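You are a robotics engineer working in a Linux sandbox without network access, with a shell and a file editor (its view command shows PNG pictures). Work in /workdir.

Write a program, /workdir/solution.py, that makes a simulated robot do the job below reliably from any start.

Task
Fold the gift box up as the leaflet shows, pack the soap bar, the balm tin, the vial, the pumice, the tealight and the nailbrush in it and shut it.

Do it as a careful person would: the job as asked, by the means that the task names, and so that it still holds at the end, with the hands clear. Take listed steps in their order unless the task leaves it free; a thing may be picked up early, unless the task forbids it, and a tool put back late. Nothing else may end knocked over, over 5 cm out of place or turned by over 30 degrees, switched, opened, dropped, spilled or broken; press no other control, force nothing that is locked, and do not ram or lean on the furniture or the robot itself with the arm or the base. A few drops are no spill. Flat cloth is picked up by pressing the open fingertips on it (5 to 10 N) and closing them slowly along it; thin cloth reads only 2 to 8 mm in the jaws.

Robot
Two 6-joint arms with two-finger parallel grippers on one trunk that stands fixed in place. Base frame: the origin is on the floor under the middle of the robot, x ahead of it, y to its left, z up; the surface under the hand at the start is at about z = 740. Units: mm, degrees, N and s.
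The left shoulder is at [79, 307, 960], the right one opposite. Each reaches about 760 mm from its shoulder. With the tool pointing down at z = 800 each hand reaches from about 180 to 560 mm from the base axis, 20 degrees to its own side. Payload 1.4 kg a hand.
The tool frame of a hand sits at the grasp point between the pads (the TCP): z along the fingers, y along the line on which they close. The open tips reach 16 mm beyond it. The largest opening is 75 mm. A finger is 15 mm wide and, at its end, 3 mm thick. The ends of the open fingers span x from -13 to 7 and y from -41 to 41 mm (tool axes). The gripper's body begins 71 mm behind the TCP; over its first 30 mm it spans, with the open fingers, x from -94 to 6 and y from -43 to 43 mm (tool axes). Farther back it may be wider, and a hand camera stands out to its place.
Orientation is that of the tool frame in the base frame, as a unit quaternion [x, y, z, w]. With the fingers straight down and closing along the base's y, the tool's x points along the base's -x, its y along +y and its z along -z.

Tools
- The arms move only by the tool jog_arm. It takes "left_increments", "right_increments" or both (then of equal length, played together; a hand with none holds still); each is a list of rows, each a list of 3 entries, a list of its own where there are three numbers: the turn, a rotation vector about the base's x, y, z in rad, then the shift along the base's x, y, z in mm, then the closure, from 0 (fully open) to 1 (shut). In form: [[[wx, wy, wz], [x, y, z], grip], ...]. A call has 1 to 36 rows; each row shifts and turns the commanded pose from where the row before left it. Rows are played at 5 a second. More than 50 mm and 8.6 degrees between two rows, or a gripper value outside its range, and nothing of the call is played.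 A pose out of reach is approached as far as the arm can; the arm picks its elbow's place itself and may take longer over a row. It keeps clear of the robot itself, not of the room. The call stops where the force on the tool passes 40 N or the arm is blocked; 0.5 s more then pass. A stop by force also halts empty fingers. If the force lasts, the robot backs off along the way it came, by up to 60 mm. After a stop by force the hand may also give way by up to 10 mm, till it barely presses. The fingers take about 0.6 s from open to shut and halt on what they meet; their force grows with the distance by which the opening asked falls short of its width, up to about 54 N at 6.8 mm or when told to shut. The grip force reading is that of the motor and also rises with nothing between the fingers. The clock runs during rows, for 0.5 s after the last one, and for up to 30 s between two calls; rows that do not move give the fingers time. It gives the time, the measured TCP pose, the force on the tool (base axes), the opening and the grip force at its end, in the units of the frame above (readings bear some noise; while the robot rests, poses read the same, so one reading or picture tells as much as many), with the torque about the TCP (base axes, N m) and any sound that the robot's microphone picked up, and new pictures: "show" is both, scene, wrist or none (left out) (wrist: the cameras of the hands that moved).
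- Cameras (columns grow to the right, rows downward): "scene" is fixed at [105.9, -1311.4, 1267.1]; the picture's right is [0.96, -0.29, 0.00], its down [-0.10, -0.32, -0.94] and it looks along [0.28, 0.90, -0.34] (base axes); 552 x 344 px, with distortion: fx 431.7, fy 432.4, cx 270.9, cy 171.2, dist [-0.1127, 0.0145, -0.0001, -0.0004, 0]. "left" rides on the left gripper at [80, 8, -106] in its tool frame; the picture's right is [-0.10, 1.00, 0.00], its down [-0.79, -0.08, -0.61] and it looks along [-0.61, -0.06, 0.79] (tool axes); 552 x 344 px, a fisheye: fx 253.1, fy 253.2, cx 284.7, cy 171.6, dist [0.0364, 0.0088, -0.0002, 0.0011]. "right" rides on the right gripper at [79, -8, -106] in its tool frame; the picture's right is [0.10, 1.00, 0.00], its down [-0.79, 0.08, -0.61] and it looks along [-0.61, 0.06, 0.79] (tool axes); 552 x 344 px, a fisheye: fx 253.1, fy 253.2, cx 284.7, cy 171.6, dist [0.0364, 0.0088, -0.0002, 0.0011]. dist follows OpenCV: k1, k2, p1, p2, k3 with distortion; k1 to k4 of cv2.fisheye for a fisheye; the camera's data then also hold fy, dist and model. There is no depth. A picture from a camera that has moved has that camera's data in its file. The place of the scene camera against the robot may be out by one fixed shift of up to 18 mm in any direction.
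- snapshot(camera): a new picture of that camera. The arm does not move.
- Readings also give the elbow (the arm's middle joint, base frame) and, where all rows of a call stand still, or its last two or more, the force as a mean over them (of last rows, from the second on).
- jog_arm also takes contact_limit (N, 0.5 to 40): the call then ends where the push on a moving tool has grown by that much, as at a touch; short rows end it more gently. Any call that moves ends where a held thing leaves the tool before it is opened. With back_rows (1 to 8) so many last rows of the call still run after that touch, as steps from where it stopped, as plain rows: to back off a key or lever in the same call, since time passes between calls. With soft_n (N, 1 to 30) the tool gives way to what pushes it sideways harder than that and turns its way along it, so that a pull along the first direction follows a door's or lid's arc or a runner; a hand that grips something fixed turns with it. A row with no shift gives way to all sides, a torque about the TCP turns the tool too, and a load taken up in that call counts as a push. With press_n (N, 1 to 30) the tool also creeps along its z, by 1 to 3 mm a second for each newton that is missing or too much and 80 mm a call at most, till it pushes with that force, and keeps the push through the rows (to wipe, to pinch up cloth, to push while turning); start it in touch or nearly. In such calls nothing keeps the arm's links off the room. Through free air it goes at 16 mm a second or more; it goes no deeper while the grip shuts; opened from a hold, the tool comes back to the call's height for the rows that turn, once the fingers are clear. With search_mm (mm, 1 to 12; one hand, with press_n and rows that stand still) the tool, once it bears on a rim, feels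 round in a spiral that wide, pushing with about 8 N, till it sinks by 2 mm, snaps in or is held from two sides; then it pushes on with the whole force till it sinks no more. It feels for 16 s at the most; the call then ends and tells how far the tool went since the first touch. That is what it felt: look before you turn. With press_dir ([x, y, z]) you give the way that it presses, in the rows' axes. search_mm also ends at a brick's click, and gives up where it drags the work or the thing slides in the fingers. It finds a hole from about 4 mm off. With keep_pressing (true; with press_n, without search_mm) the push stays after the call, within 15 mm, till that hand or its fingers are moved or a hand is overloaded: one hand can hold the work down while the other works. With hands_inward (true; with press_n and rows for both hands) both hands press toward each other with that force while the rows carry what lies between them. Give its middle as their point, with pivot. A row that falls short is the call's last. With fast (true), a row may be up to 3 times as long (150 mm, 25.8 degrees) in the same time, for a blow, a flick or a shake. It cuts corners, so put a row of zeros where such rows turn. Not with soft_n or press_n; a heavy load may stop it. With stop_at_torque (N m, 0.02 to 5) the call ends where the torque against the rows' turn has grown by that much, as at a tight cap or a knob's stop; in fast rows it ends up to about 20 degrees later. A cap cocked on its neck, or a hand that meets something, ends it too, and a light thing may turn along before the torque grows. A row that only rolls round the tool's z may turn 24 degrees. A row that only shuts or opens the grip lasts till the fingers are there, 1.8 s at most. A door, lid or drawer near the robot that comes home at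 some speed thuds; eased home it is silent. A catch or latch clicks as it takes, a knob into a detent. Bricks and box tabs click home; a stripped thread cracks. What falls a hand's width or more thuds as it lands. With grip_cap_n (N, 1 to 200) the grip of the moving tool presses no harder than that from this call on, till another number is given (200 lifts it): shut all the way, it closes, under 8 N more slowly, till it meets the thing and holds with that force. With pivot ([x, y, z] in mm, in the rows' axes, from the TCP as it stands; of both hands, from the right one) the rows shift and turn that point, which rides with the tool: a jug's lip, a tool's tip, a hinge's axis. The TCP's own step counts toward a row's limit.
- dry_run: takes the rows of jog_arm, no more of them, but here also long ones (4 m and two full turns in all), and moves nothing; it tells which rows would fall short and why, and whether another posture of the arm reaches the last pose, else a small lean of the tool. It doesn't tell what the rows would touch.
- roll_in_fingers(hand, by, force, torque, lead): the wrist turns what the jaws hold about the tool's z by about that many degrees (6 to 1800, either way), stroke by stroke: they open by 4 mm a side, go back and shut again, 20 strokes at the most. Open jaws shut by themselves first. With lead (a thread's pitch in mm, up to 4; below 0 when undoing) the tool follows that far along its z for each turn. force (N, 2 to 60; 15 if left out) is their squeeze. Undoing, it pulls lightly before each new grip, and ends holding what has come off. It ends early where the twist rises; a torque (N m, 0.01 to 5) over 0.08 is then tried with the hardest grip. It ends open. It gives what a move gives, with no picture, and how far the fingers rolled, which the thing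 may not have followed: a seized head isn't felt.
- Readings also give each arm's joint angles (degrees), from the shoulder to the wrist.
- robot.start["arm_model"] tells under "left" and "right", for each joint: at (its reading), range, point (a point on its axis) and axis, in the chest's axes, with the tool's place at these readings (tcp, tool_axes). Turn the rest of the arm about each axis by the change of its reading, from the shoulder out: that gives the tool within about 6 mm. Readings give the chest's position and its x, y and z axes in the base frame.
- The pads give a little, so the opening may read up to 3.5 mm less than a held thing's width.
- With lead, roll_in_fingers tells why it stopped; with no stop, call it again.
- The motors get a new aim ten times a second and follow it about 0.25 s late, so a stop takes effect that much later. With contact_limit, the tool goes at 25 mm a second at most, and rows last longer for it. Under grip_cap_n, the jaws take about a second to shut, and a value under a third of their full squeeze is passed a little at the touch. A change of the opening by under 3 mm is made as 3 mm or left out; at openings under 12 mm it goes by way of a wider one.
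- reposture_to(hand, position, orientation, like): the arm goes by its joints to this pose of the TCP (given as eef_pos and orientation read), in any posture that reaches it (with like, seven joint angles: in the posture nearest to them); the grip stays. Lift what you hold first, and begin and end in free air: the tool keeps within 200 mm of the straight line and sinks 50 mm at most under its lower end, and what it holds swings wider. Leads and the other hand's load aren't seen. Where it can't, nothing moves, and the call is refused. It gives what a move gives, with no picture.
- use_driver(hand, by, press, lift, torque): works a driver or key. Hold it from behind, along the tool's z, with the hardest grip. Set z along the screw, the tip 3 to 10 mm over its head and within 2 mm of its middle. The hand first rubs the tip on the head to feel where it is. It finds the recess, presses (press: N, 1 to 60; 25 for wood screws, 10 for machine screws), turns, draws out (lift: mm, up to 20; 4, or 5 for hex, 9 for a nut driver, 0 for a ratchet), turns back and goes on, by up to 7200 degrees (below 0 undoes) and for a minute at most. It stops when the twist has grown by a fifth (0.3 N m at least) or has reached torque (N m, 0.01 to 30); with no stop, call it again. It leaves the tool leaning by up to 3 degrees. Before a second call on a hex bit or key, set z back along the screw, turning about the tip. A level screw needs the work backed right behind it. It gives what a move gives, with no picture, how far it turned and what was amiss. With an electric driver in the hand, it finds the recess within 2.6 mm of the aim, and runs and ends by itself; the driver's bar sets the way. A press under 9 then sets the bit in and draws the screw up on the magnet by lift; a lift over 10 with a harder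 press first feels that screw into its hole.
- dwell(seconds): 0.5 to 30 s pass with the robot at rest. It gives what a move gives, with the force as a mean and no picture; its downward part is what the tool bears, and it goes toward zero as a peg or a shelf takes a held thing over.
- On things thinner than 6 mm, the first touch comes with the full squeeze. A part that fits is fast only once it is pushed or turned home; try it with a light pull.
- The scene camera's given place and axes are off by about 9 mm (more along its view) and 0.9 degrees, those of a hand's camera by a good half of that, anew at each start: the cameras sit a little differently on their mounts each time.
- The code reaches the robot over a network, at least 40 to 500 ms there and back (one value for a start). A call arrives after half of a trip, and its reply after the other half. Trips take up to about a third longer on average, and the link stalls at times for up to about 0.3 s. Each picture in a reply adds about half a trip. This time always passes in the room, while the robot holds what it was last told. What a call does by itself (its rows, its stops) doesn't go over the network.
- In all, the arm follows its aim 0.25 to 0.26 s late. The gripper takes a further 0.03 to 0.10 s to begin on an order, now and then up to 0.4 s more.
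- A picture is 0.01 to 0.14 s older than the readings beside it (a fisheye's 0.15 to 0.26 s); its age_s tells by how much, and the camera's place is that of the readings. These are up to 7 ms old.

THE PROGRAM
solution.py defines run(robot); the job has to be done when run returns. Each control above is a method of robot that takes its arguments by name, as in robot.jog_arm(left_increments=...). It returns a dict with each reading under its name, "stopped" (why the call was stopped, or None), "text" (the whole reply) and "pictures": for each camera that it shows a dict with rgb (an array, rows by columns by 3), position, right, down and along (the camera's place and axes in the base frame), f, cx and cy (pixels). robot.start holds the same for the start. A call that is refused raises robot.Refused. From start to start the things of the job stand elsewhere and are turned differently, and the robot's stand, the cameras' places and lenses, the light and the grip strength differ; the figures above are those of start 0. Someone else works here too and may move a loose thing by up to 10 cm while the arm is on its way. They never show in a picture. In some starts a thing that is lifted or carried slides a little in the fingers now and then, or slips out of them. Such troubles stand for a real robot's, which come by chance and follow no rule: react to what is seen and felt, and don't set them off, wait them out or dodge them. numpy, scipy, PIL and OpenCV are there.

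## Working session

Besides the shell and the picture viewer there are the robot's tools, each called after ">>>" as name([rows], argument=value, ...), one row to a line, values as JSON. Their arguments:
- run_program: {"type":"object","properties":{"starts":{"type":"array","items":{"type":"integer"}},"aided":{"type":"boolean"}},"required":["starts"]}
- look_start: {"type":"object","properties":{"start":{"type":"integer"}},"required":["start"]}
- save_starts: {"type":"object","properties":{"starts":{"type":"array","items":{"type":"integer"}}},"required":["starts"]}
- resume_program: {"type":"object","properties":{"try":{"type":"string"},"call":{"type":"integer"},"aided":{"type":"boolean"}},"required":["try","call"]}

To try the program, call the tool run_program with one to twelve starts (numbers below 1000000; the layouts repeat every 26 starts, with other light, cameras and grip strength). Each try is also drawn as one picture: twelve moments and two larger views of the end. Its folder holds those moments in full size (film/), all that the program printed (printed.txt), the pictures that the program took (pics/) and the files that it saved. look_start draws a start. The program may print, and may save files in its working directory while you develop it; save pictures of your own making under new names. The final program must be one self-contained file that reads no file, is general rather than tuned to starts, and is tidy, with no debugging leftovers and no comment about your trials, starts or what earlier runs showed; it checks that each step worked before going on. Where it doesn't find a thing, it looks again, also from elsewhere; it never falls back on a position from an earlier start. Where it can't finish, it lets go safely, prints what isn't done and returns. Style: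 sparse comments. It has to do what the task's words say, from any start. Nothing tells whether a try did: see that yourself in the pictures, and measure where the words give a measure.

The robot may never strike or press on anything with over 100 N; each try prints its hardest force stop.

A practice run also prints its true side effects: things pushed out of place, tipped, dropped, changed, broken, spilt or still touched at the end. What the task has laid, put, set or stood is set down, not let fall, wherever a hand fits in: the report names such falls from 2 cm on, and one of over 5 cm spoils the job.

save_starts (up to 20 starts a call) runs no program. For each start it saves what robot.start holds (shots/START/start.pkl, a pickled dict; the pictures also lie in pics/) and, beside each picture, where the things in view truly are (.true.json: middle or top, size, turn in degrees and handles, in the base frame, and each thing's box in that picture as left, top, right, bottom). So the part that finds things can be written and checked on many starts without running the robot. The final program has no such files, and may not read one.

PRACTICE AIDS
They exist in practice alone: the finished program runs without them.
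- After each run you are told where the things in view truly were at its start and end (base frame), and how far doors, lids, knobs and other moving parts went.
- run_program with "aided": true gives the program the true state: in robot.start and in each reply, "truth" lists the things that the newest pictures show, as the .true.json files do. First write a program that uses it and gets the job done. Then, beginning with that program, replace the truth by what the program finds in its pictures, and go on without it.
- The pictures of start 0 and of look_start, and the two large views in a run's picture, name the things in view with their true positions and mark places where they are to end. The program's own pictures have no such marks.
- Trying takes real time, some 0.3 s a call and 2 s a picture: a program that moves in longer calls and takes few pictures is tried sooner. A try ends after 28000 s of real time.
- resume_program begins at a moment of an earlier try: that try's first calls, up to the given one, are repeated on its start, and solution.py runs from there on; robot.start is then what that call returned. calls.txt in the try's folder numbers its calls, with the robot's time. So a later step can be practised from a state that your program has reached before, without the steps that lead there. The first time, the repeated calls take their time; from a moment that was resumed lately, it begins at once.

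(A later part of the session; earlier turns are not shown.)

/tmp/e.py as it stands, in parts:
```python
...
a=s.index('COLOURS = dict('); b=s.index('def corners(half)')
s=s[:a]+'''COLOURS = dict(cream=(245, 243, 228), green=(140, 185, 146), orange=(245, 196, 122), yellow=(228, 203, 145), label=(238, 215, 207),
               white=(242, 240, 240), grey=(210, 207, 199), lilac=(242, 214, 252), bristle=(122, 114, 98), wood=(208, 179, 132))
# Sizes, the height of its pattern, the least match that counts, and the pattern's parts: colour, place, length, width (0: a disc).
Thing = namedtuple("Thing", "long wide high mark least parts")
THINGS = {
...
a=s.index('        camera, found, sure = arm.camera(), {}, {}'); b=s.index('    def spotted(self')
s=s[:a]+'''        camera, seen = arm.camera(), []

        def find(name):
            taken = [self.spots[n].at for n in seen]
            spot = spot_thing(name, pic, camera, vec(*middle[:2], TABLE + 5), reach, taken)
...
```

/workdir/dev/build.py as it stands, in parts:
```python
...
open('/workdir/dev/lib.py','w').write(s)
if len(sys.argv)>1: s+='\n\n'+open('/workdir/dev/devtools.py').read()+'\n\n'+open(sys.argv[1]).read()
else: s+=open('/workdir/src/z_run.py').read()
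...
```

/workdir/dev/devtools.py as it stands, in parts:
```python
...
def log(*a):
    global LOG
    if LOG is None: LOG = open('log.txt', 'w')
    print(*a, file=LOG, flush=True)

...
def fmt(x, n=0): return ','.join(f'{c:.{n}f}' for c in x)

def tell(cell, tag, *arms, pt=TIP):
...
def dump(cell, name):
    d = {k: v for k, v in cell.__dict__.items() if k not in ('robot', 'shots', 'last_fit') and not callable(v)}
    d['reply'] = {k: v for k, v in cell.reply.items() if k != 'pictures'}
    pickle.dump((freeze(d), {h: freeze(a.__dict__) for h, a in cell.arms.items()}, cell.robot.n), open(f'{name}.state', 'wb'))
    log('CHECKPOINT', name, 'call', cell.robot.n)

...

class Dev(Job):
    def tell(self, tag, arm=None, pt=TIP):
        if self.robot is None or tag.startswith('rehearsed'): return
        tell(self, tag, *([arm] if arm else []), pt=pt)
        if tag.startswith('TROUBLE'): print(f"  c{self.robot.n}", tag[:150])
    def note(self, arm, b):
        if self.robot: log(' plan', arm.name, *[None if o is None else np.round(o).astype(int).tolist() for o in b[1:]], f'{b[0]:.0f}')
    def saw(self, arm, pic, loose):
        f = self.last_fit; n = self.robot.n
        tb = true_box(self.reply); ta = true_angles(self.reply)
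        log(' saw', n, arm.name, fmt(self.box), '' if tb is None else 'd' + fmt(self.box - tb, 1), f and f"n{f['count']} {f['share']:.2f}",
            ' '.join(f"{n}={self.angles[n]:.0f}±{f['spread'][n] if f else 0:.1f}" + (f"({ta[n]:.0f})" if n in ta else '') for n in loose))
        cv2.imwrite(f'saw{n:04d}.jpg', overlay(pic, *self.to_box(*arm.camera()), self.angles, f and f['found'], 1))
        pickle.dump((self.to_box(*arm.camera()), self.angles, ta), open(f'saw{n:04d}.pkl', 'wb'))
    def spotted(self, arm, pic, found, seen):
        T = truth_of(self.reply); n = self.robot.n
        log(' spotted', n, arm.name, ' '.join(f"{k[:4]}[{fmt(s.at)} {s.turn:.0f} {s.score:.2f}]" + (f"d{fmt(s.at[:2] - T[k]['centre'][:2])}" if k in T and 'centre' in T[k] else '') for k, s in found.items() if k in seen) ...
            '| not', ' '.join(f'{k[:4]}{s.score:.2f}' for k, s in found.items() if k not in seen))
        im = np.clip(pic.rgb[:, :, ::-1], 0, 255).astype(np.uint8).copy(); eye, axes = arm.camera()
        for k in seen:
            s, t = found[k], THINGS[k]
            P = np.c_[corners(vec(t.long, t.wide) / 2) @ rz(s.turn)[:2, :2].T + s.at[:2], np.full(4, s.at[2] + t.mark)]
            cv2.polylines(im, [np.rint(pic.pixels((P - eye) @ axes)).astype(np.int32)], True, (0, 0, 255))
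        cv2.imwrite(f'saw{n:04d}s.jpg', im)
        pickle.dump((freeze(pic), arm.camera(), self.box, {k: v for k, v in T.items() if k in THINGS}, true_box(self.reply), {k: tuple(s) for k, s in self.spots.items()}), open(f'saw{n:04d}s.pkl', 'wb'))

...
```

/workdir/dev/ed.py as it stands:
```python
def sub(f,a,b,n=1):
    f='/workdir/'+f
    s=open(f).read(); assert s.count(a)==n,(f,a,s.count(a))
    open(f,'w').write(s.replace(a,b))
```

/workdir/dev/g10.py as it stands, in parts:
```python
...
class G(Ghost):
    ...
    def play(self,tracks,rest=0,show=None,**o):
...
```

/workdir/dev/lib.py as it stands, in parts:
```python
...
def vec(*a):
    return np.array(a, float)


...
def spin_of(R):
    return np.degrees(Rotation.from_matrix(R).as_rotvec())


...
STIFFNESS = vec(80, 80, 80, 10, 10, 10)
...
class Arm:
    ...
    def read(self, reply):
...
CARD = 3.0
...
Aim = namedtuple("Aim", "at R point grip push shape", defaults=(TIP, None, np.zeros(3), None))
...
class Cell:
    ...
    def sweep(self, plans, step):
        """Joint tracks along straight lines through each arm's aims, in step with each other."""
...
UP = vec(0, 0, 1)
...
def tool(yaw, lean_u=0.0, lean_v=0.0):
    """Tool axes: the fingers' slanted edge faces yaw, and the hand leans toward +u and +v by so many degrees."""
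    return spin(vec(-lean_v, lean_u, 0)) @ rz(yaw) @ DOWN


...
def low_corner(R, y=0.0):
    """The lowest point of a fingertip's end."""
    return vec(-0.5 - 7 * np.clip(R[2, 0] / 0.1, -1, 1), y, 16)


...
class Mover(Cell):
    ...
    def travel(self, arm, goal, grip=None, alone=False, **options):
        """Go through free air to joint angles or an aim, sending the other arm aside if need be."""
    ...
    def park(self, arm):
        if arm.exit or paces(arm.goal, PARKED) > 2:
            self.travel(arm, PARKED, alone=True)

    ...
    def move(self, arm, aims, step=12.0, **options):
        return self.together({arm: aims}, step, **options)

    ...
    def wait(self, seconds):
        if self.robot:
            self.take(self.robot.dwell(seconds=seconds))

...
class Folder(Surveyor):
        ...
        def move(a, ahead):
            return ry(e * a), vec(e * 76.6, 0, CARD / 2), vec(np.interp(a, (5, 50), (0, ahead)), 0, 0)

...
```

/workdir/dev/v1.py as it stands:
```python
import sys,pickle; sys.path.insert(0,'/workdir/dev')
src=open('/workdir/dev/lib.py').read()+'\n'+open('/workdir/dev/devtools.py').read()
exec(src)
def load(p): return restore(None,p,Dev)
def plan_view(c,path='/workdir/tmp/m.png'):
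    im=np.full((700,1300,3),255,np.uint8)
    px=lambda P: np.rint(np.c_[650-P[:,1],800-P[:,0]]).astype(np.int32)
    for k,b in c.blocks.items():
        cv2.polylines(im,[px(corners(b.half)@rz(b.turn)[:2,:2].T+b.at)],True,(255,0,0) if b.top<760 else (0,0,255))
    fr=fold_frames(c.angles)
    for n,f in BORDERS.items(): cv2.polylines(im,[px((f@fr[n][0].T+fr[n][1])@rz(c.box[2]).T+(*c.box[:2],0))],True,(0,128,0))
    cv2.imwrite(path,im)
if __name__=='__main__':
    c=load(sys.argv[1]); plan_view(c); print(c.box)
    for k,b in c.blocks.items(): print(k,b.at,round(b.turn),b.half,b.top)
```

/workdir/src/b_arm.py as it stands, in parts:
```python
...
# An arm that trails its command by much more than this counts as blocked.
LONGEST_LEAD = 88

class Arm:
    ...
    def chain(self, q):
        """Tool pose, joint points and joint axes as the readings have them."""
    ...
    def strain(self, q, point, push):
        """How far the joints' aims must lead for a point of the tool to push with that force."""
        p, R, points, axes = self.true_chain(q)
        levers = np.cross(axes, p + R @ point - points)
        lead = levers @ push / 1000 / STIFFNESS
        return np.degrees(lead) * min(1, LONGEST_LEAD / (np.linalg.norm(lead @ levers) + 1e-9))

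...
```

```bash
cd /workdir; python - <<'EOF'
import sys; sys.path.insert(0,'dev')
from ed import sub
sub('src/b_arm.py','''        return np.degrees(lead) * min(1, LONGEST_LEAD / (np.linalg.norm(lead @ levers) + 1e-9))''',
'''        return np.degrees(lead) / max(1, np.linalg.norm(lead @ levers) / LONGEST_LEAD, np.degrees(abs(lead[3])) / LONGEST_WRIST_LEAD)''')
sub('src/b_arm.py','LONGEST_LEAD = 88','LONGEST_LEAD, LONGEST_WRIST_LEAD = 88, 8.6')
sub('dev/devtools.py','''class Dev(Job):
''','''class Dev(Job):
    def take(self, reply):
        rec = {a.name: (a.sent, a.goal + a.trim + a.bias) for a in self.arms.values()}
        with open('takes.pkl', 'ab') as f: pickle.dump((self.robot.n, rec, {k: v for k, v in reply.items() if k not in ('pictures', 'truth', 'text')}), f)
        return super().take(reply)
''')
EOF
cat > dev/e37.py <<'EOF'
UPTO=2
def after(c):
    arm=c.left
    c.park(c.right)
    R=tool(-20,-10,10); at=vec(0,-10,CARD)
    c.travel(arm,Aim(at+80*UP,R,low_corner(R),1.0))
    for k in range(3):
        c.move(arm,[Aim(at+10*UP,R,low_corner(R))],8,rest=2)
        r=c.play(c.sweep({arm:[Aim(at,R,low_corner(R),push=-12*UP)]},5),contact_limit=4+2*k); log(r['text'])
        c.wait(1)
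        c.move(arm,[Aim(at+60*UP,R,low_corner(R))],8,rest=2); c.tell('up',arm)
        c.wait(1)
        t=time.time()
        p,RR=arm.chain(arm.q)[:2]
        r=c.robot.reposture_to(hand='left',position=p.tolist(),orientation=Rotation.from_matrix(RR).as_quat().tolist(),like=list(c.reply['left_joint angles'])); log(r['text'],time.time()-t)
        arm.sent=p,RR; arm.goal=arm.q.copy(); arm.trim=np.zeros(6); c.take(r); c.tell('re',arm)
        c.move(arm,[Aim(at+30*UP,R,low_corner(R))],8,rest=2); c.tell('mid',arm)
EOF
python dev/build.py dev/e37.py
```

```text
(no output)
```

>>> run_program(starts=[117,138], aided=true)

```text
start 117: the program ran to its end; ended at 337 s after 164 calls; force stops 0; side effects: none; picture: runs/072_start117/film.png
truly, at the start (base frame, mm): gift box middle [460.0, 27.0, 741.0], turned -61.0 degrees; soap bar middle [678.0, 344.0, 757.0], turned 100.0 degrees; gift box inside top [461.0, 27.0, 743.0], turned -61.0 degrees; balm tin middle [593.0, 335.0, 757.0], turned 86.0 degrees; vial middle [509.0, 326.0, 757.0], turned 93.0 degrees; pumice middle [652.0, -252.0, 757.0], turned -62.0 degrees; tealight middle [583.0, -301.0, 756.0], turned -54.0 degrees; nailbrush middle [513.0, -350.0, 757.0], turned -48.0 degrees; yellow t-shirt middle [592.0, 581.0, 773.0], its own corners (two of the hem, then the upper outer ends) [[607.0, 625.0, 741.0], [612.0, 570.0, 741.0], [611.0, 482.0, 741.0], [541.0, 626.0, 741.0]], the middle of its top edge [590.0, 551.0, 797.0], 19% lying open; gift box left side middle [397.0, 141.0, 741.0], turned to 0.0 degrees (shut 90.0, open 0.0); muslin middle [605.0, -553.0, 754.0], its own corners [[594.0, -483.0, 741.0], [540.0, -528.0, 741.0], [634.0, -591.0, 767.0], [679.0, -521.0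, 741.0]], 22% lying open; gift box left back ear middle [485.0, 190.0, 741.0], turned to 0.0 degrees (shut 90.0, open 0.0); soap board middle [593.0, 335.0, 744.0], turned 96.0 degrees; brush board middle [583.0, -301.0, 744.0], turned -54.0 degrees; gift box right front ear middle [433.0, -138.0, 741.0], turned to -0.0 degrees (shut 90.0, open 0.0); gift box left front ear middle [307.0, 92.0, 741.0], turned to -0.0 degrees (shut 90.0, open 0.0)
truly, at the end (base frame, mm): gift box middle [464.0, 20.0, 741.0], turned -61.0 degrees; soap bar middle [678.0, 344.0, 757.0], turned 100.0 degrees; gift box inside top [465.0, 21.0, 743.0], turned -61.0 degrees; balm tin middle [593.0, 335.0, 757.0], turned 86.0 degrees; vial middle [509.0, 326.0, 757.0], turned 93.0 degrees; pumice middle [652.0, -252.0, 757.0], turned -62.0 degrees; tealight middle [583.0, -301.0, 756.0], turned -54.0 degrees; nailbrush middle [513.0, -350.0, 757.0], turned -48.0 degrees; gift box right front ear middle [430.0, -128.0, 765.0], turned to -7.6 degrees (shut 90.0, open 0.0); gift box left back ear middle [487.0, 184.0, 742.0], turned to 0.1 degrees (shut 90.0, open 0.0); gift box left side middle [399.0, 135.0, 742.0], turned to 0.1 degrees (shut 90.0, open 0.0); brush board middle [583.0, -301.0, 744.0], turned -54.0 degrees; soap board middle [593.0, 335.0, 744.0], turned 96.0 degrees; gift box left front ear middle [310.0, 84.0, 742.0], turned to 0.0 degrees (shut 90.0, open 0.0); gift box left lid wing middle [579.0, 223.0, 742.0], turned to 0.0 degrees (shut 90.0, open 0.0); gift box inner wall middle [327.0, -56.0, 742.0], turned to 0.0 degrees (shut 90.0, open 0.0)
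truly, parts that move: gift box left side turns from 90 (shut) to 0 (open) degrees: 0 at the start, 0 to 4.1 on the way, 0.1 at the end; gift box left back ear turns from 90 (shut) to 0 (open) degrees: 0 at the start, 0 to 0.1 on the way, 0.1 at the end; gift box right front ear turns from 90 (shut) to 0 (open) degrees: -0 at the start, -21.3 to -0 on the way, -7.6 at the end; gift box left front ear turns from 90 (shut) to 0 (open) degrees: -0 at the start, -0 to -0 on the way, 0 at the end; gift box front wall turns from 90 (shut) to 0 (open) degrees: -0 at the start, -0 to 0.1 on the way, 0.1 at the end; gift box wall top turns from 90 (shut) to 0 (open) degrees: -0 at the start, -0 to -0 on the way, 0 at the end; gift box inner wall turns from 90 (shut) to 0 (open) degrees: -0 at the start, -0 to -0 on the way, 0 at the end; gift box back wall turns from 90 (shut) to 0 (open) degrees: -0 at the start, -0 to 0.1 on the way, 0 at the end
  c91 TROUBLE a move was stopped: stopped in row 5 (left hand): the arm was blocked (hand on something outside); the commanded pose is now the measured one
  c111 TROUBLE a move was stopped: stopped in row 5 (left hand): the arm was blocked (hand on something outside); the commanded pose is now the measured one
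  c132 TROUBLE a move was stopped: stopped in row 5 (left hand): the arm was blocked (hand on something outside); the commanded pose is now the measured one
  c153 TROUBLE a move was stopped: stopped in row 5 (left hand): the arm was blocked (hand on something outside); the commanded pose is now the measured one
FAILED at 1 Trouble('a move was stopped: stopped in row 5 (left hand): the arm was blocked (hand on something outside); the commanded pose is now the measured one')
0:c55t99

start 138: the program ran to its end; ended at 279 s after 114 calls; force stops 0; side effects: none; picture: runs/072_start138/film.png
truly, at the start (base frame, mm): gift box middle [401.0, -133.0, 741.0], turned -74.0 degrees; soap bar middle [419.0, 145.0, 757.0], turned 16.0 degrees; gift box inside top [403.0, -132.0, 743.0], turned -74.0 degrees; balm tin middle [402.0, 228.0, 757.0], turned 2.0 degrees; vial middle [385.0, 311.0, 757.0], turned 9.0 degrees; pumice middle [520.0, -343.0, 757.0], turned -23.0 degrees; tealight middle [499.0, -425.0, 756.0], turned -15.0 degrees; nailbrush middle [477.0, -507.0, 757.0], turned -9.0 degrees; gift box right front ear middle [340.0, -287.0, 741.0], turned to -0.0 degrees (shut 90.0, open 0.0); gift box right side middle [438.0, -259.0, 741.0], turned to 0.0 degrees (shut 90.0, open 0.0); gift box front wall middle [304.0, -161.0, 741.0], turned to -0.0 degrees (shut 90.0, open 0.0); gift box wall top middle [277.0, -169.0, 741.0], turned to -0.0 degrees (shut 90.0, open 0.0); gift box inner wall middle [251.0, -177.0, 741.0], turned to 0.0 degrees (shut 90.0, open 0.0); gift box left front ear middle [266.0, -36.0, 741.0], turned to -0.0 degrees (shut 90.0, open 0.0); gift box right back ear middle [535.0, -230.0, 741.0], turned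 to 0.0 degrees (shut 90.0, open 0.0); gift box left side middle [364.0, -7.0, 741.0], turned to 0.0 degrees (shut 90.0, open 0.0)
truly, at the end (base frame, mm): gift box middle [401.0, -133.0, 741.0], turned -74.0 degrees; soap bar middle [419.0, 145.0, 757.0], turned 16.0 degrees; gift box inside top [403.0, -133.0, 743.0], turned -74.0 degrees; balm tin middle [402.0, 228.0, 757.0], turned 2.0 degrees; vial middle [385.0, 311.0, 757.0], turned 9.0 degrees; pumice middle [520.0, -343.0, 757.0], turned -23.0 degrees; tealight middle [499.0, -425.0, 756.0], turned -15.0 degrees; nailbrush middle [477.0, -507.0, 757.0], turned -9.0 degrees; gift box right front ear middle [337.0, -273.0, 766.0], turned to -16.8 degrees (shut 90.0, open 0.0); gift box right side middle [432.0, -236.0, 766.0], turned to 87.3 degrees (shut 90.0, open 0.0); soap board middle [402.0, 228.0, 744.0], turned 12.0 degrees; yellow t-shirt middle [492.0, 481.0, 773.0], its own corners (two of the hem, then the upper outer ends) [[507.0, 525.0, 741.0], [512.0, 470.0, 741.0], [511.0, 382.0, 741.0], [441.0, 526.0, 741.0]], the middle of its top edge [490.0, 451.0, 797.0], 19% lying open; brush board middle [499.0, -425.0, 744.0], turned -15.0 degrees; gift box wall top middle [278.0, -170.0, 742.0], turned to -0.0 degrees (shut 90.0, open 0.0); gift box front wall middle [304.0, -162.0, 742.0], turned to 0.0 degrees (shut 90.0, open 0.0); gift box inner wall middle [251.0, -177.0, 742.0], turned to -0.0 degrees (shut 90.0, open 0.0)
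truly, parts that move: gift box right front ear turns from 90 (shut) to 0 (open) degrees: -0 at the start, -36.9 to -0 on the way, -16.8 at the end; gift box right side turns from 90 (shut) to 0 (open) degrees: 0 at the start, 0 to 149 on the way, 87.3 at the end; gift box front wall turns from 90 (shut) to 0 (open) degrees: -0 at the start, -0 to -0 on the way, 0 at the end; gift box wall top turns from 90 (shut) to 0 (open) degrees: -0 at the start, -0 to -0 on the way, -0 at the end; gift box inner wall turns from 90 (shut) to 0 (open) degrees: 0 at the start, 0 to 0 on the way, -0 at the end; gift box left front ear turns from 90 (shut) to 0 (open) degrees: -0 at the start, -37 to -0 on the way, -17.2 at the end; gift box right back ear turns from 90 (shut) to 0 (open) degrees: 0 at the start, -36.8 to 0 on the way, -16.8 at the end; gift box left side turns from 90 (shut) to 0 (open) degrees: 0 at the start, 0 to 149 on the way, 87.5 at the end
FAILED at 1 Trouble('the left hand cannot reach [  0. -10.  83.] of the box')
0:c61t134 1:c113t273
```

```bash
cd /workdir; cat > dev/t31.py <<'EOF'
from v1 import *
def takes(path):
    out=[]; f=open(path,'rb')
    while True:
        try: out.append(pickle.load(f))
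        except EOFError: return out
def analyse(run,state,hand,lo=0,hi=999,every=1):
    c=load(f'/workdir/runs/{run}/{state}.state'); a=c.arms[hand]
    for n,rec,r in takes(f'/workdir/runs/{run}/takes.pkl'):
        if not lo<=n<=hi: continue
        a.read(r); sent,qc=rec[hand]
        p,R,points,axes=a.chain(a.q)
        F=np.array(r[hand+'_contact_force']); T=np.array(r[hand+'_wrist_torque'])
        tau=np.cross(axes,p-points)/1000@F+axes@T
        print(n,'S' if r['stopped'] else ' ','q',fmt(a.q),'lead',fmt(qc-a.q,1),'| wrench',fmt(np.degrees(tau/STIFFNESS),1),'| res',fmt(qc-a.q+np.degrees(tau/STIFFNESS),1),'F',fmt(F,1),f'd{np.linalg.norm(sent[0]-p):.0f} r{np.linalg.norm(spin_of(sent[1]@R.T)):.1f}')
if __name__=='__main__': analyse(sys.argv[1],sys.argv[2],sys.argv[3],*map(int,sys.argv[4:]))
EOF
cd dev; python t31.py 072_start117 00 left 1 14; python t31.py 072_start117 00 left 84 112;  python t31.py 072_start138 00 left 88 112
```

```text
1   q 38,10,85,85,90,0 lead -0.1,0.2,-0.3,0.2,0.1,-0.1 | wrench 0.3,0.1,0.3,1.7,-1.3,0.3 | res 0.2,0.3,-0.0,1.9,-1.1,0.2 F -1.9,-0.1,-0.9 d1 r0.2
2   q 38,10,85,85,90,0 lead -0.1,0.2,-0.3,0.2,0.1,-0.1 | wrench -0.0,0.0,0.3,1.5,0.3,-0.1 | res -0.1,0.3,-0.1,1.8,0.4,-0.2 F -1.0,1.0,-0.7 d1 r0.2
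4   q -7,10,85,80,90,-0 lead 0.1,0.2,0.1,-0.4,-0.2,0.3 | wrench 0.0,0.2,0.6,3.6,-0.1,0.1 | res 0.1,0.4,0.7,3.2,-0.3,0.4 F -2.7,-0.5,-1.5 d2 r0.4
5   q -7,10,85,80,90,-0 lead -0.1,0.2,0.0,-0.4,-0.3,0.3 | wrench -0.1,-0.3,-0.1,0.9,0.9,-0.5 | res -0.2,-0.1,-0.1,0.5,0.6,-0.2 F -0.6,0.8,1.3 d2 r0.5
7   q -7,10,85,80,90,-0 lead -0.1,0.2,0.0,-0.4,-0.3,0.3 | wrench -0.1,0.1,0.2,0.9,0.4,-0.1 | res -0.1,0.3,0.2,0.5,0.2,0.2 F -0.6,0.2,-0.4 d2 r0.5
8   q -7,10,85,80,90,-0 lead -0.1,0.2,0.0,-0.4,-0.3,0.3 | wrench 0.1,-0.0,-0.0,0.1,-0.5,-0.1 | res 0.1,0.1,0.0,-0.3,-0.8,0.2 F 0.0,-0.4,0.2 d2 r0.5
10   q -7,10,85,80,90,-0 lead -0.1,0.2,0.0,-0.4,-0.3,0.3 | wrench -0.0,-0.1,0.1,1.1,0.2,-0.2 | res -0.1,0.1,0.1,0.8,-0.1,0.1 F -0.9,0.1,0.1 d2 r0.5
11   q -7,10,85,80,90,-0 lead -0.1,0.2,0.0,-0.4,-0.3,0.3 | wrench 0.1,0.2,0.3,0.4,-0.4,-0.2 | res 0.1,0.4,0.3,0.0,-0.7,0.1 F -0.3,-0.5,-1.2 d2 r0.5
13   q 30,31,75,59,90,-70 lead 0.0,0.4,-0.2,-0.0,-0.0,-0.2 | wrench 0.3,-0.1,-0.2,-0.9,-0.8,0.0 | res 0.3,0.3,-0.4,-1.0,-0.9,-0.2 F 0.2,-1.1,0.4 d3 r0.3
14   q 30,31,75,59,90,-70 lead 0.0,0.4,-0.2,-0.1,-0.0,-0.2 | wrench 0.2,-0.0,0.1,1.4,-0.4,0.3 | res 0.2,0.3,-0.0,1.3,-0.4,0.1 F -1.0,-0.1,0.3 d2 r0.3
84   q 20,26,110,34,84,43 lead -0.2,0.5,-0.1,0.0,-0.4,-0.3 | wrench -0.1,-0.1,-0.2,-0.5,0.3,0.1 | res -0.3,0.4,-0.3,-0.5,-0.1,-0.2 F 0.5,0.3,0.4 d3 r0.6
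85   q 20,26,110,34,84,43 lead -0.2,0.5,-0.1,0.0,-0.4,-0.3 | wrench -0.0,-0.2,-0.2,-0.4,-0.1,-0.4 | res -0.2,0.3,-0.3,-0.3,-0.5,-0.7 F 0.2,0.2,0.8 d2 r0.6
86   q 20,33,114,23,84,43 lead -0.0,0.6,-0.2,0.1,-0.4,-0.2 | wrench -0.1,-0.2,-0.1,0.1,0.3,-0.0 | res -0.1,0.4,-0.3,0.1,-0.1,-0.2 F 0.1,0.4,0.8 d3 r0.6
87   q 20,34,113,23,83,42 lead 0.0,0.4,-0.5,0.3,-0.1,0.0 | wrench 0.2,0.5,0.8,2.9,-0.2,-0.7 | res 0.2,0.9,0.4,3.2,-0.3,-0.7 F -2.5,0.6,-1.1 d1 r0.3
88   q 20,34,113,23,83,42 lead 0.1,0.2,-0.5,0.4,0.1,0.0 | wrench 0.2,0.4,0.9,3.8,-0.5,-0.1 | res 0.3,0.7,0.4,4.2,-0.4,-0.1 F -3.0,0.5,-0.3 d1 r0.2
89   q 21,35,112,22,84,43 lead 0.7,-0.0,-1.3,-4.8,-2.9,1.0 | wrench -0.6,0.7,1.4,6.5,2.5,-1.2 | res 0.1,0.6,0.1,1.7,-0.4,-0.2 F -3.3,4.3,0.1 d33 r6.8
90   q 25,24,131,-2,95,55 lead 1.0,-1.3,-1.1,-7.9,-3.5,2.0 | wrench -1.0,0.5,0.9,3.8,4.2,-1.3 | res -0.1,-0.8,-0.2,-4.1,0.7,0.7 F -0.2,4.6,-0.7 d55 r11.3
91 S q 28,20,139,-11,101,57 lead 1.0,-2.1,-1.9,-9.9,-4.4,2.0 | wrench -0.1,0.1,0.0,0.3,0.5,-0.0 | res 1.0,-2.0,-1.9,-9.6,-3.9,2.0 F 0.5,-0.2,-0.4 d75 r15.1
92   q 28,20,139,-12,101,57 lead -0.1,0.2,0.0,1.4,0.6,-0.2 | wrench 0.0,-0.3,-0.3,-0.9,-0.2,0.2 | res -0.1,-0.0,-0.2,0.5,0.4,0.0 F 0.3,-0.3,1.0 d8 r1.8
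93   q 28,13,139,-5,101,58 lead 0.1,-0.2,0.2,1.8,0.9,0.0 | wrench -0.0,0.1,0.2,0.6,0.1,-0.1 | res 0.0,-0.1,0.4,2.4,1.0,-0.1 F -0.3,0.3,-0.5 d8 r2.0
94   q 26,-1,142,6,99,56 lead 0.0,-0.3,0.4,2.0,0.8,-0.3 | wrench 0.3,0.1,-0.1,-1.0,-1.3,0.5 | res 0.3,-0.2,0.3,1.0,-0.5,0.2 F 0.4,-1.8,-0.9 d11 r2.3
95   q 26,-1,142,6,99,56 lead 0.1,-0.3,0.4,2.0,0.8,-0.3 | wrench 0.1,0.1,-0.0,-0.5,-0.5,0.3 | res 0.2,-0.1,0.4,1.5,0.3,0.1 F 0.5,-0.9,-0.8 d11 r2.3
96   q 26,-1,142,6,99,56 lead 0.1,-0.3,0.4,2.0,0.8,-0.3 | wrench -0.2,-0.1,-0.1,-0.7,0.9,0.1 | res -0.2,-0.3,0.3,1.3,1.8,-0.2 F 0.7,0.6,0.1 d11 r2.3
97   q 26,-1,142,6,99,56 lead 0.1,-0.3,0.4,2.0,0.8,-0.3 | wrench -0.0,-0.3,-0.5,-2.4,0.3,0.4 | res 0.0,-0.5,-0.1,-0.4,1.2,0.2 F 1.3,-0.6,0.5 d11 r2.3
98   q 26,-1,142,6,99,56 lead 0.1,-0.2,0.4,2.0,0.8,-0.3 | wrench -0.1,-0.2,-0.4,-1.7,0.4,0.3 | res -0.0,-0.4,-0.0,0.3,1.2,0.0 F 1.1,-0.2,0.3 d11 r2.3
99   q 35,49,47,78,88,-34 lead 0.5,-4.2,8.7,-4.9,1.7,-0.2 | wrench -0.0,-0.6,-1.0,-6.8,0.2,-0.6 | res 0.5,-4.8,7.7,-11.7,1.9,-0.9 F 4.3,-2.8,1.4 d11 r1.9
100   q 35,49,47,78,88,-34 lead 0.6,-4.2,8.7,-5.0,1.8,-0.3 | wrench -0.1,0.4,0.5,2.4,-0.1,0.3 | res 0.5,-3.8,9.1,-2.6,1.7,-0.0 F -1.6,1.4,-1.2 d10 r2.0
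102   q 20,25,110,33,83,43 lead -0.1,-0.1,0.7,0.6,1.0,-0.6 | wrench -0.0,-0.1,-1.0,-5.4,0.2,0.7 | res -0.2,-0.2,-0.2,-4.8,1.2,0.1 F 4.0,-1.9,-0.9 d9 r1.6
103   q 20,25,110,33,83,43 lead -0.1,-0.1,0.7,0.7,1.0,-0.6 | wrench 0.3,-0.1,-0.5,-2.9,-0.9,0.7 | res 0.1,-0.2,0.1,-2.3,0.1,0.0 F 1.7,-2.0,-0.2 d8 r1.6
104   q 20,25,110,33,83,43 lead -0.1,-0.1,0.7,0.7,1.0,-0.6 | wrench 0.1,-0.1,-0.3,-1.5,-0.4,0.1 | res -0.0,-0.2,0.3,-0.8,0.6,-0.6 F 0.9,-0.8,0.2 d8 r1.6
105   q 20,25,110,33,83,43 lead -0.1,-0.1,0.7,0.7,1.0,-0.6 | wrench -0.0,0.0,-0.2,-1.4,0.3,0.2 | res -0.2,-0.1,0.4,-0.7,1.3,-0.5 F 1.1,-0.4,-0.4 d8 r1.6
106   q 20,33,114,22,82,44 lead 0.1,1.0,0.3,0.9,1.2,-0.6 | wrench 0.1,-0.2,-0.2,-0.3,-0.3,-0.0 | res 0.2,0.8,0.1,0.6,1.0,-0.6 F 0.0,-0.2,0.8 d12 r2.5
107   q 20,33,114,22,83,43 lead 0.0,1.0,0.3,1.2,1.5,-0.9 | wrench -0.2,-0.2,-0.1,-0.0,0.2,-0.1 | res -0.2,0.8,0.1,1.2,1.7,-1.0 F 0.2,0.9,0.9 d14 r3.0
108   q 20,34,114,23,83,43 lead 0.1,0.9,0.2,1.2,1.9,-0.8 | wrench 0.3,0.0,0.1,0.6,-1.2,0.2 | res 0.4,0.9,0.3,1.7,0.8,-0.6 F -0.7,-0.8,0.1 d14 r3.1
109   q 21,35,112,21,84,44 lead 0.8,0.4,-1.0,-4.1,-1.7,0.3 | wrench -0.9,0.2,1.2,6.9,3.1,-1.3 | res -0.0,0.6,0.2,2.9,1.4,-1.0 F -3.3,5.3,2.2 d25 r5.1
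110   q 26,24,132,-3,96,56 lead 1.0,-1.4,-1.3,-6.5,-3.1,1.4 | wrench -0.9,0.8,1.3,5.9,3.6,-1.6 | res 0.1,-0.6,0.0,-0.7,0.5,-0.2 F -1.5,4.5,-1.0 d51 r10.0
111 S q 28,20,139,-12,102,58 lead 1.1,-2.5,-1.7,-8.8,-3.6,1.9 | wrench -0.3,-0.2,-0.1,0.1,1.5,-0.3 | res 0.8,-2.7,-1.8,-8.7,-2.2,1.6 F 0.3,1.0,1.2 d71 r14.0
112   q 28,20,139,-13,101,58 lead -0.2,0.1,0.2,1.5,0.3,-0.1 | wrench 0.1,-0.0,-0.1,-0.7,-0.2,-0.1 | res -0.1,0.0,0.0,0.8,0.2,-0.2 F 0.4,-0.4,-0.3 d9 r1.8
88   q -12,-1,91,74,90,0 lead -0.4,0.5,-1.4,0.8,-0.0,-0.4 | wrench -0.0,0.1,0.1,-0.2,-0.1,0.2 | res -0.5,0.6,-1.3,0.6,-0.1,-0.2 F 0.2,0.1,-0.5 d5 r0.2
90   q 39,41,86,48,84,50 lead -0.0,0.6,-0.6,-0.0,-0.1,-0.1 | wrench -0.0,-0.0,0.3,2.8,0.1,-0.6 | res -0.0,0.6,-0.3,2.7,-0.1,-0.7 F -1.2,1.4,0.8 d3 r0.2
91   q 39,41,86,49,84,50 lead -0.1,0.5,-0.5,-0.1,-0.2,-0.1 | wrench 0.2,0.0,0.3,2.2,-0.3,-0.2 | res 0.1,0.6,-0.2,2.1,-0.5,-0.2 F -1.5,0.6,0.4 d3 r0.2
92   q 39,41,86,49,84,50 lead -0.1,0.5,-0.5,-0.1,-0.2,-0.1 | wrench -0.2,0.1,0.2,1.1,0.5,-0.1 | res -0.2,0.7,-0.3,1.1,0.4,-0.2 F -0.2,0.9,-0.2 d2 r0.2
93   q 39,41,86,49,84,50 lead -0.1,0.5,-0.5,-0.1,-0.2,-0.1 | wrench -0.0,0.2,0.4,2.3,0.1,-0.3 | res -0.1,0.7,-0.1,2.2,-0.0,-0.4 F -1.1,1.2,-0.1 d2 r0.2
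94   q 39,48,88,39,84,50 lead -0.0,0.4,-0.0,-0.2,-0.1,-0.2 | wrench -0.2,0.4,0.4,1.3,1.1,-0.6 | res -0.2,0.8,0.4,1.1,1.0,-0.8 F -0.4,1.3,-0.9 d3 r0.3
95   q 39,48,88,39,84,50 lead -0.1,0.1,0.1,-0.1,0.0,-0.2 | wrench 0.1,0.1,0.6,3.4,-0.5,-0.6 | res 0.0,0.3,0.6,3.3,-0.4,-0.7 F -2.0,1.5,0.7 d2 r0.1
96   q 39,48,88,39,84,50 lead -0.2,-0.0,0.1,-0.0,0.2,-0.3 | wrench -0.2,0.2,0.2,1.0,0.9,-0.2 | res -0.4,0.2,0.4,1.0,1.1,-0.5 F 0.0,1.1,-0.3 d2 r0.2
97   q 39,48,88,39,84,50 lead -0.0,-0.1,0.2,0.0,0.3,-0.2 | wrench 0.1,0.5,0.1,-1.3,0.2,0.4 | res 0.1,0.4,0.3,-1.3,0.5,0.1 F 0.1,-0.9,-2.2 d2 r0.4
98   q 40,50,86,40,84,51 lead 0.8,-0.2,-0.8,-6.5,-2.2,0.9 | wrench -0.9,0.3,1.2,7.7,2.9,-1.1 | res -0.0,0.1,0.4,1.2,0.6,-0.2 F -2.0,5.9,1.8 d35 r7.7
99   q 44,37,109,15,98,62 lead 0.9,-1.1,-1.5,-8.7,-3.0,1.8 | wrench -1.1,0.6,1.0,5.3,3.9,-1.5 | res -0.2,-0.6,-0.4,-3.4,0.9,0.3 F 0.4,4.8,0.0 d60 r12.0
100   q 47,34,116,5,103,64 lead 0.6,-1.9,-1.6,-8.9,-2.8,1.7 | wrench -1.0,1.4,1.8,7.4,3.5,-1.8 | res -0.4,-0.5,0.2,-1.5,0.7,-0.1 F -0.4,5.4,-2.6 d67 r13.2
101   q 47,33,114,9,104,64 lead 1.0,-2.1,-2.7,-7.9,-3.5,2.0 | wrench -1.2,1.4,2.1,8.6,4.2,-2.1 | res -0.2,-0.7,-0.6,0.7,0.7,-0.1 F -0.8,6.8,-2.3 d74 r13.7
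102   q 46,29,118,7,103,64 lead -0.3,-0.4,0.2,0.2,-0.5,-0.4 | wrench 0.2,0.2,-0.8,-4.8,-0.6,1.3 | res -0.1,-0.2,-0.6,-4.6,-1.1,0.9 F 2.5,-3.7,-2.7 d2 r0.4
103   q 40,41,102,23,92,56 lead -0.3,0.3,0.3,-0.0,-0.0,-0.3 | wrench -0.1,-0.0,0.2,1.5,0.2,-0.1 | res -0.4,0.2,0.5,1.5,0.2,-0.4 F -0.7,1.0,0.7 d5 r0.5
104   q 43,43,89,36,94,58 lead 0.9,-0.4,-1.5,-8.1,-3.1,1.7 | wrench -1.0,0.9,2.5,14.5,3.7,-2.8 | res -0.1,0.5,1.0,6.3,0.6,-1.1 F -5.1,9.8,1.2 d51 r10.7
105   q 46,54,70,42,94,62 lead 0.3,4.4,1.8,-5.6,0.0,0.5 | wrench -0.8,-3.8,-2.1,-1.0,1.0,0.5 | res -0.4,0.6,-0.3,-6.6,1.0,0.9 F 1.8,0.9,11.6 d43 r0.7
106   q 46,54,70,42,94,62 lead 0.3,4.1,1.7,-4.8,0.1,0.5 | wrench -0.3,-3.5,-1.1,5.3,-0.3,-0.8 | res -0.0,0.6,0.6,0.4,-0.2,-0.4 F -2.3,3.9,12.2 d40 r1.0
107   q 43,40,86,40,93,59 lead -0.5,-0.1,-0.5,0.3,-0.2,-0.4 | wrench 0.1,0.7,0.3,-0.3,0.2,0.0 | res -0.3,0.5,-0.2,-0.0,-0.1,-0.3 F 0.0,-0.6,-2.3 d5 r0.3
108   q 43,40,86,40,93,59 lead -0.4,-0.2,-0.5,0.3,-0.3,-0.4 | wrench 0.3,0.3,0.1,-0.5,-0.7,0.0 | res -0.2,0.1,-0.4,-0.1,-0.9,-0.4 F -0.2,-0.9,-1.0 d5 r0.4
109   q 43,40,86,40,93,59 lead -0.4,-0.2,-0.5,0.3,-0.2,-0.4 | wrench -0.1,0.2,0.1,-0.3,0.5,0.4 | res -0.5,0.0,-0.4,0.1,0.3,0.0 F 0.4,-0.1,-0.8 d5 r0.3
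110   q 43,40,86,40,93,59 lead -0.4,-0.2,-0.5,0.3,-0.2,-0.4 | wrench 0.1,0.2,0.1,-0.2,-0.2,0.1 | res -0.3,0.1,-0.4,0.2,-0.3,-0.2 F -0.2,-0.4,-0.8 d5 r0.3
111   q 51,39,69,57,90,-35 lead -0.1,-0.6,0.4,-0.1,-0.3,-0.4 | wrench -0.3,0.9,1.7,9.4,0.1,0.7 | res -0.3,0.3,2.1,9.3,-0.2,0.4 F -4.0,5.8,-2.2 d3 r0.5
112   q 51,39,69,57,90,-35 lead -0.1,-0.5,0.4,-0.1,-0.3,-0.4 | wrench 0.0,0.2,0.3,1.3,-0.0,0.2 | res -0.1,-0.3,0.7,1.2,-0.3,-0.2 F -0.6,0.6,-0.5 d2 r0.4
```

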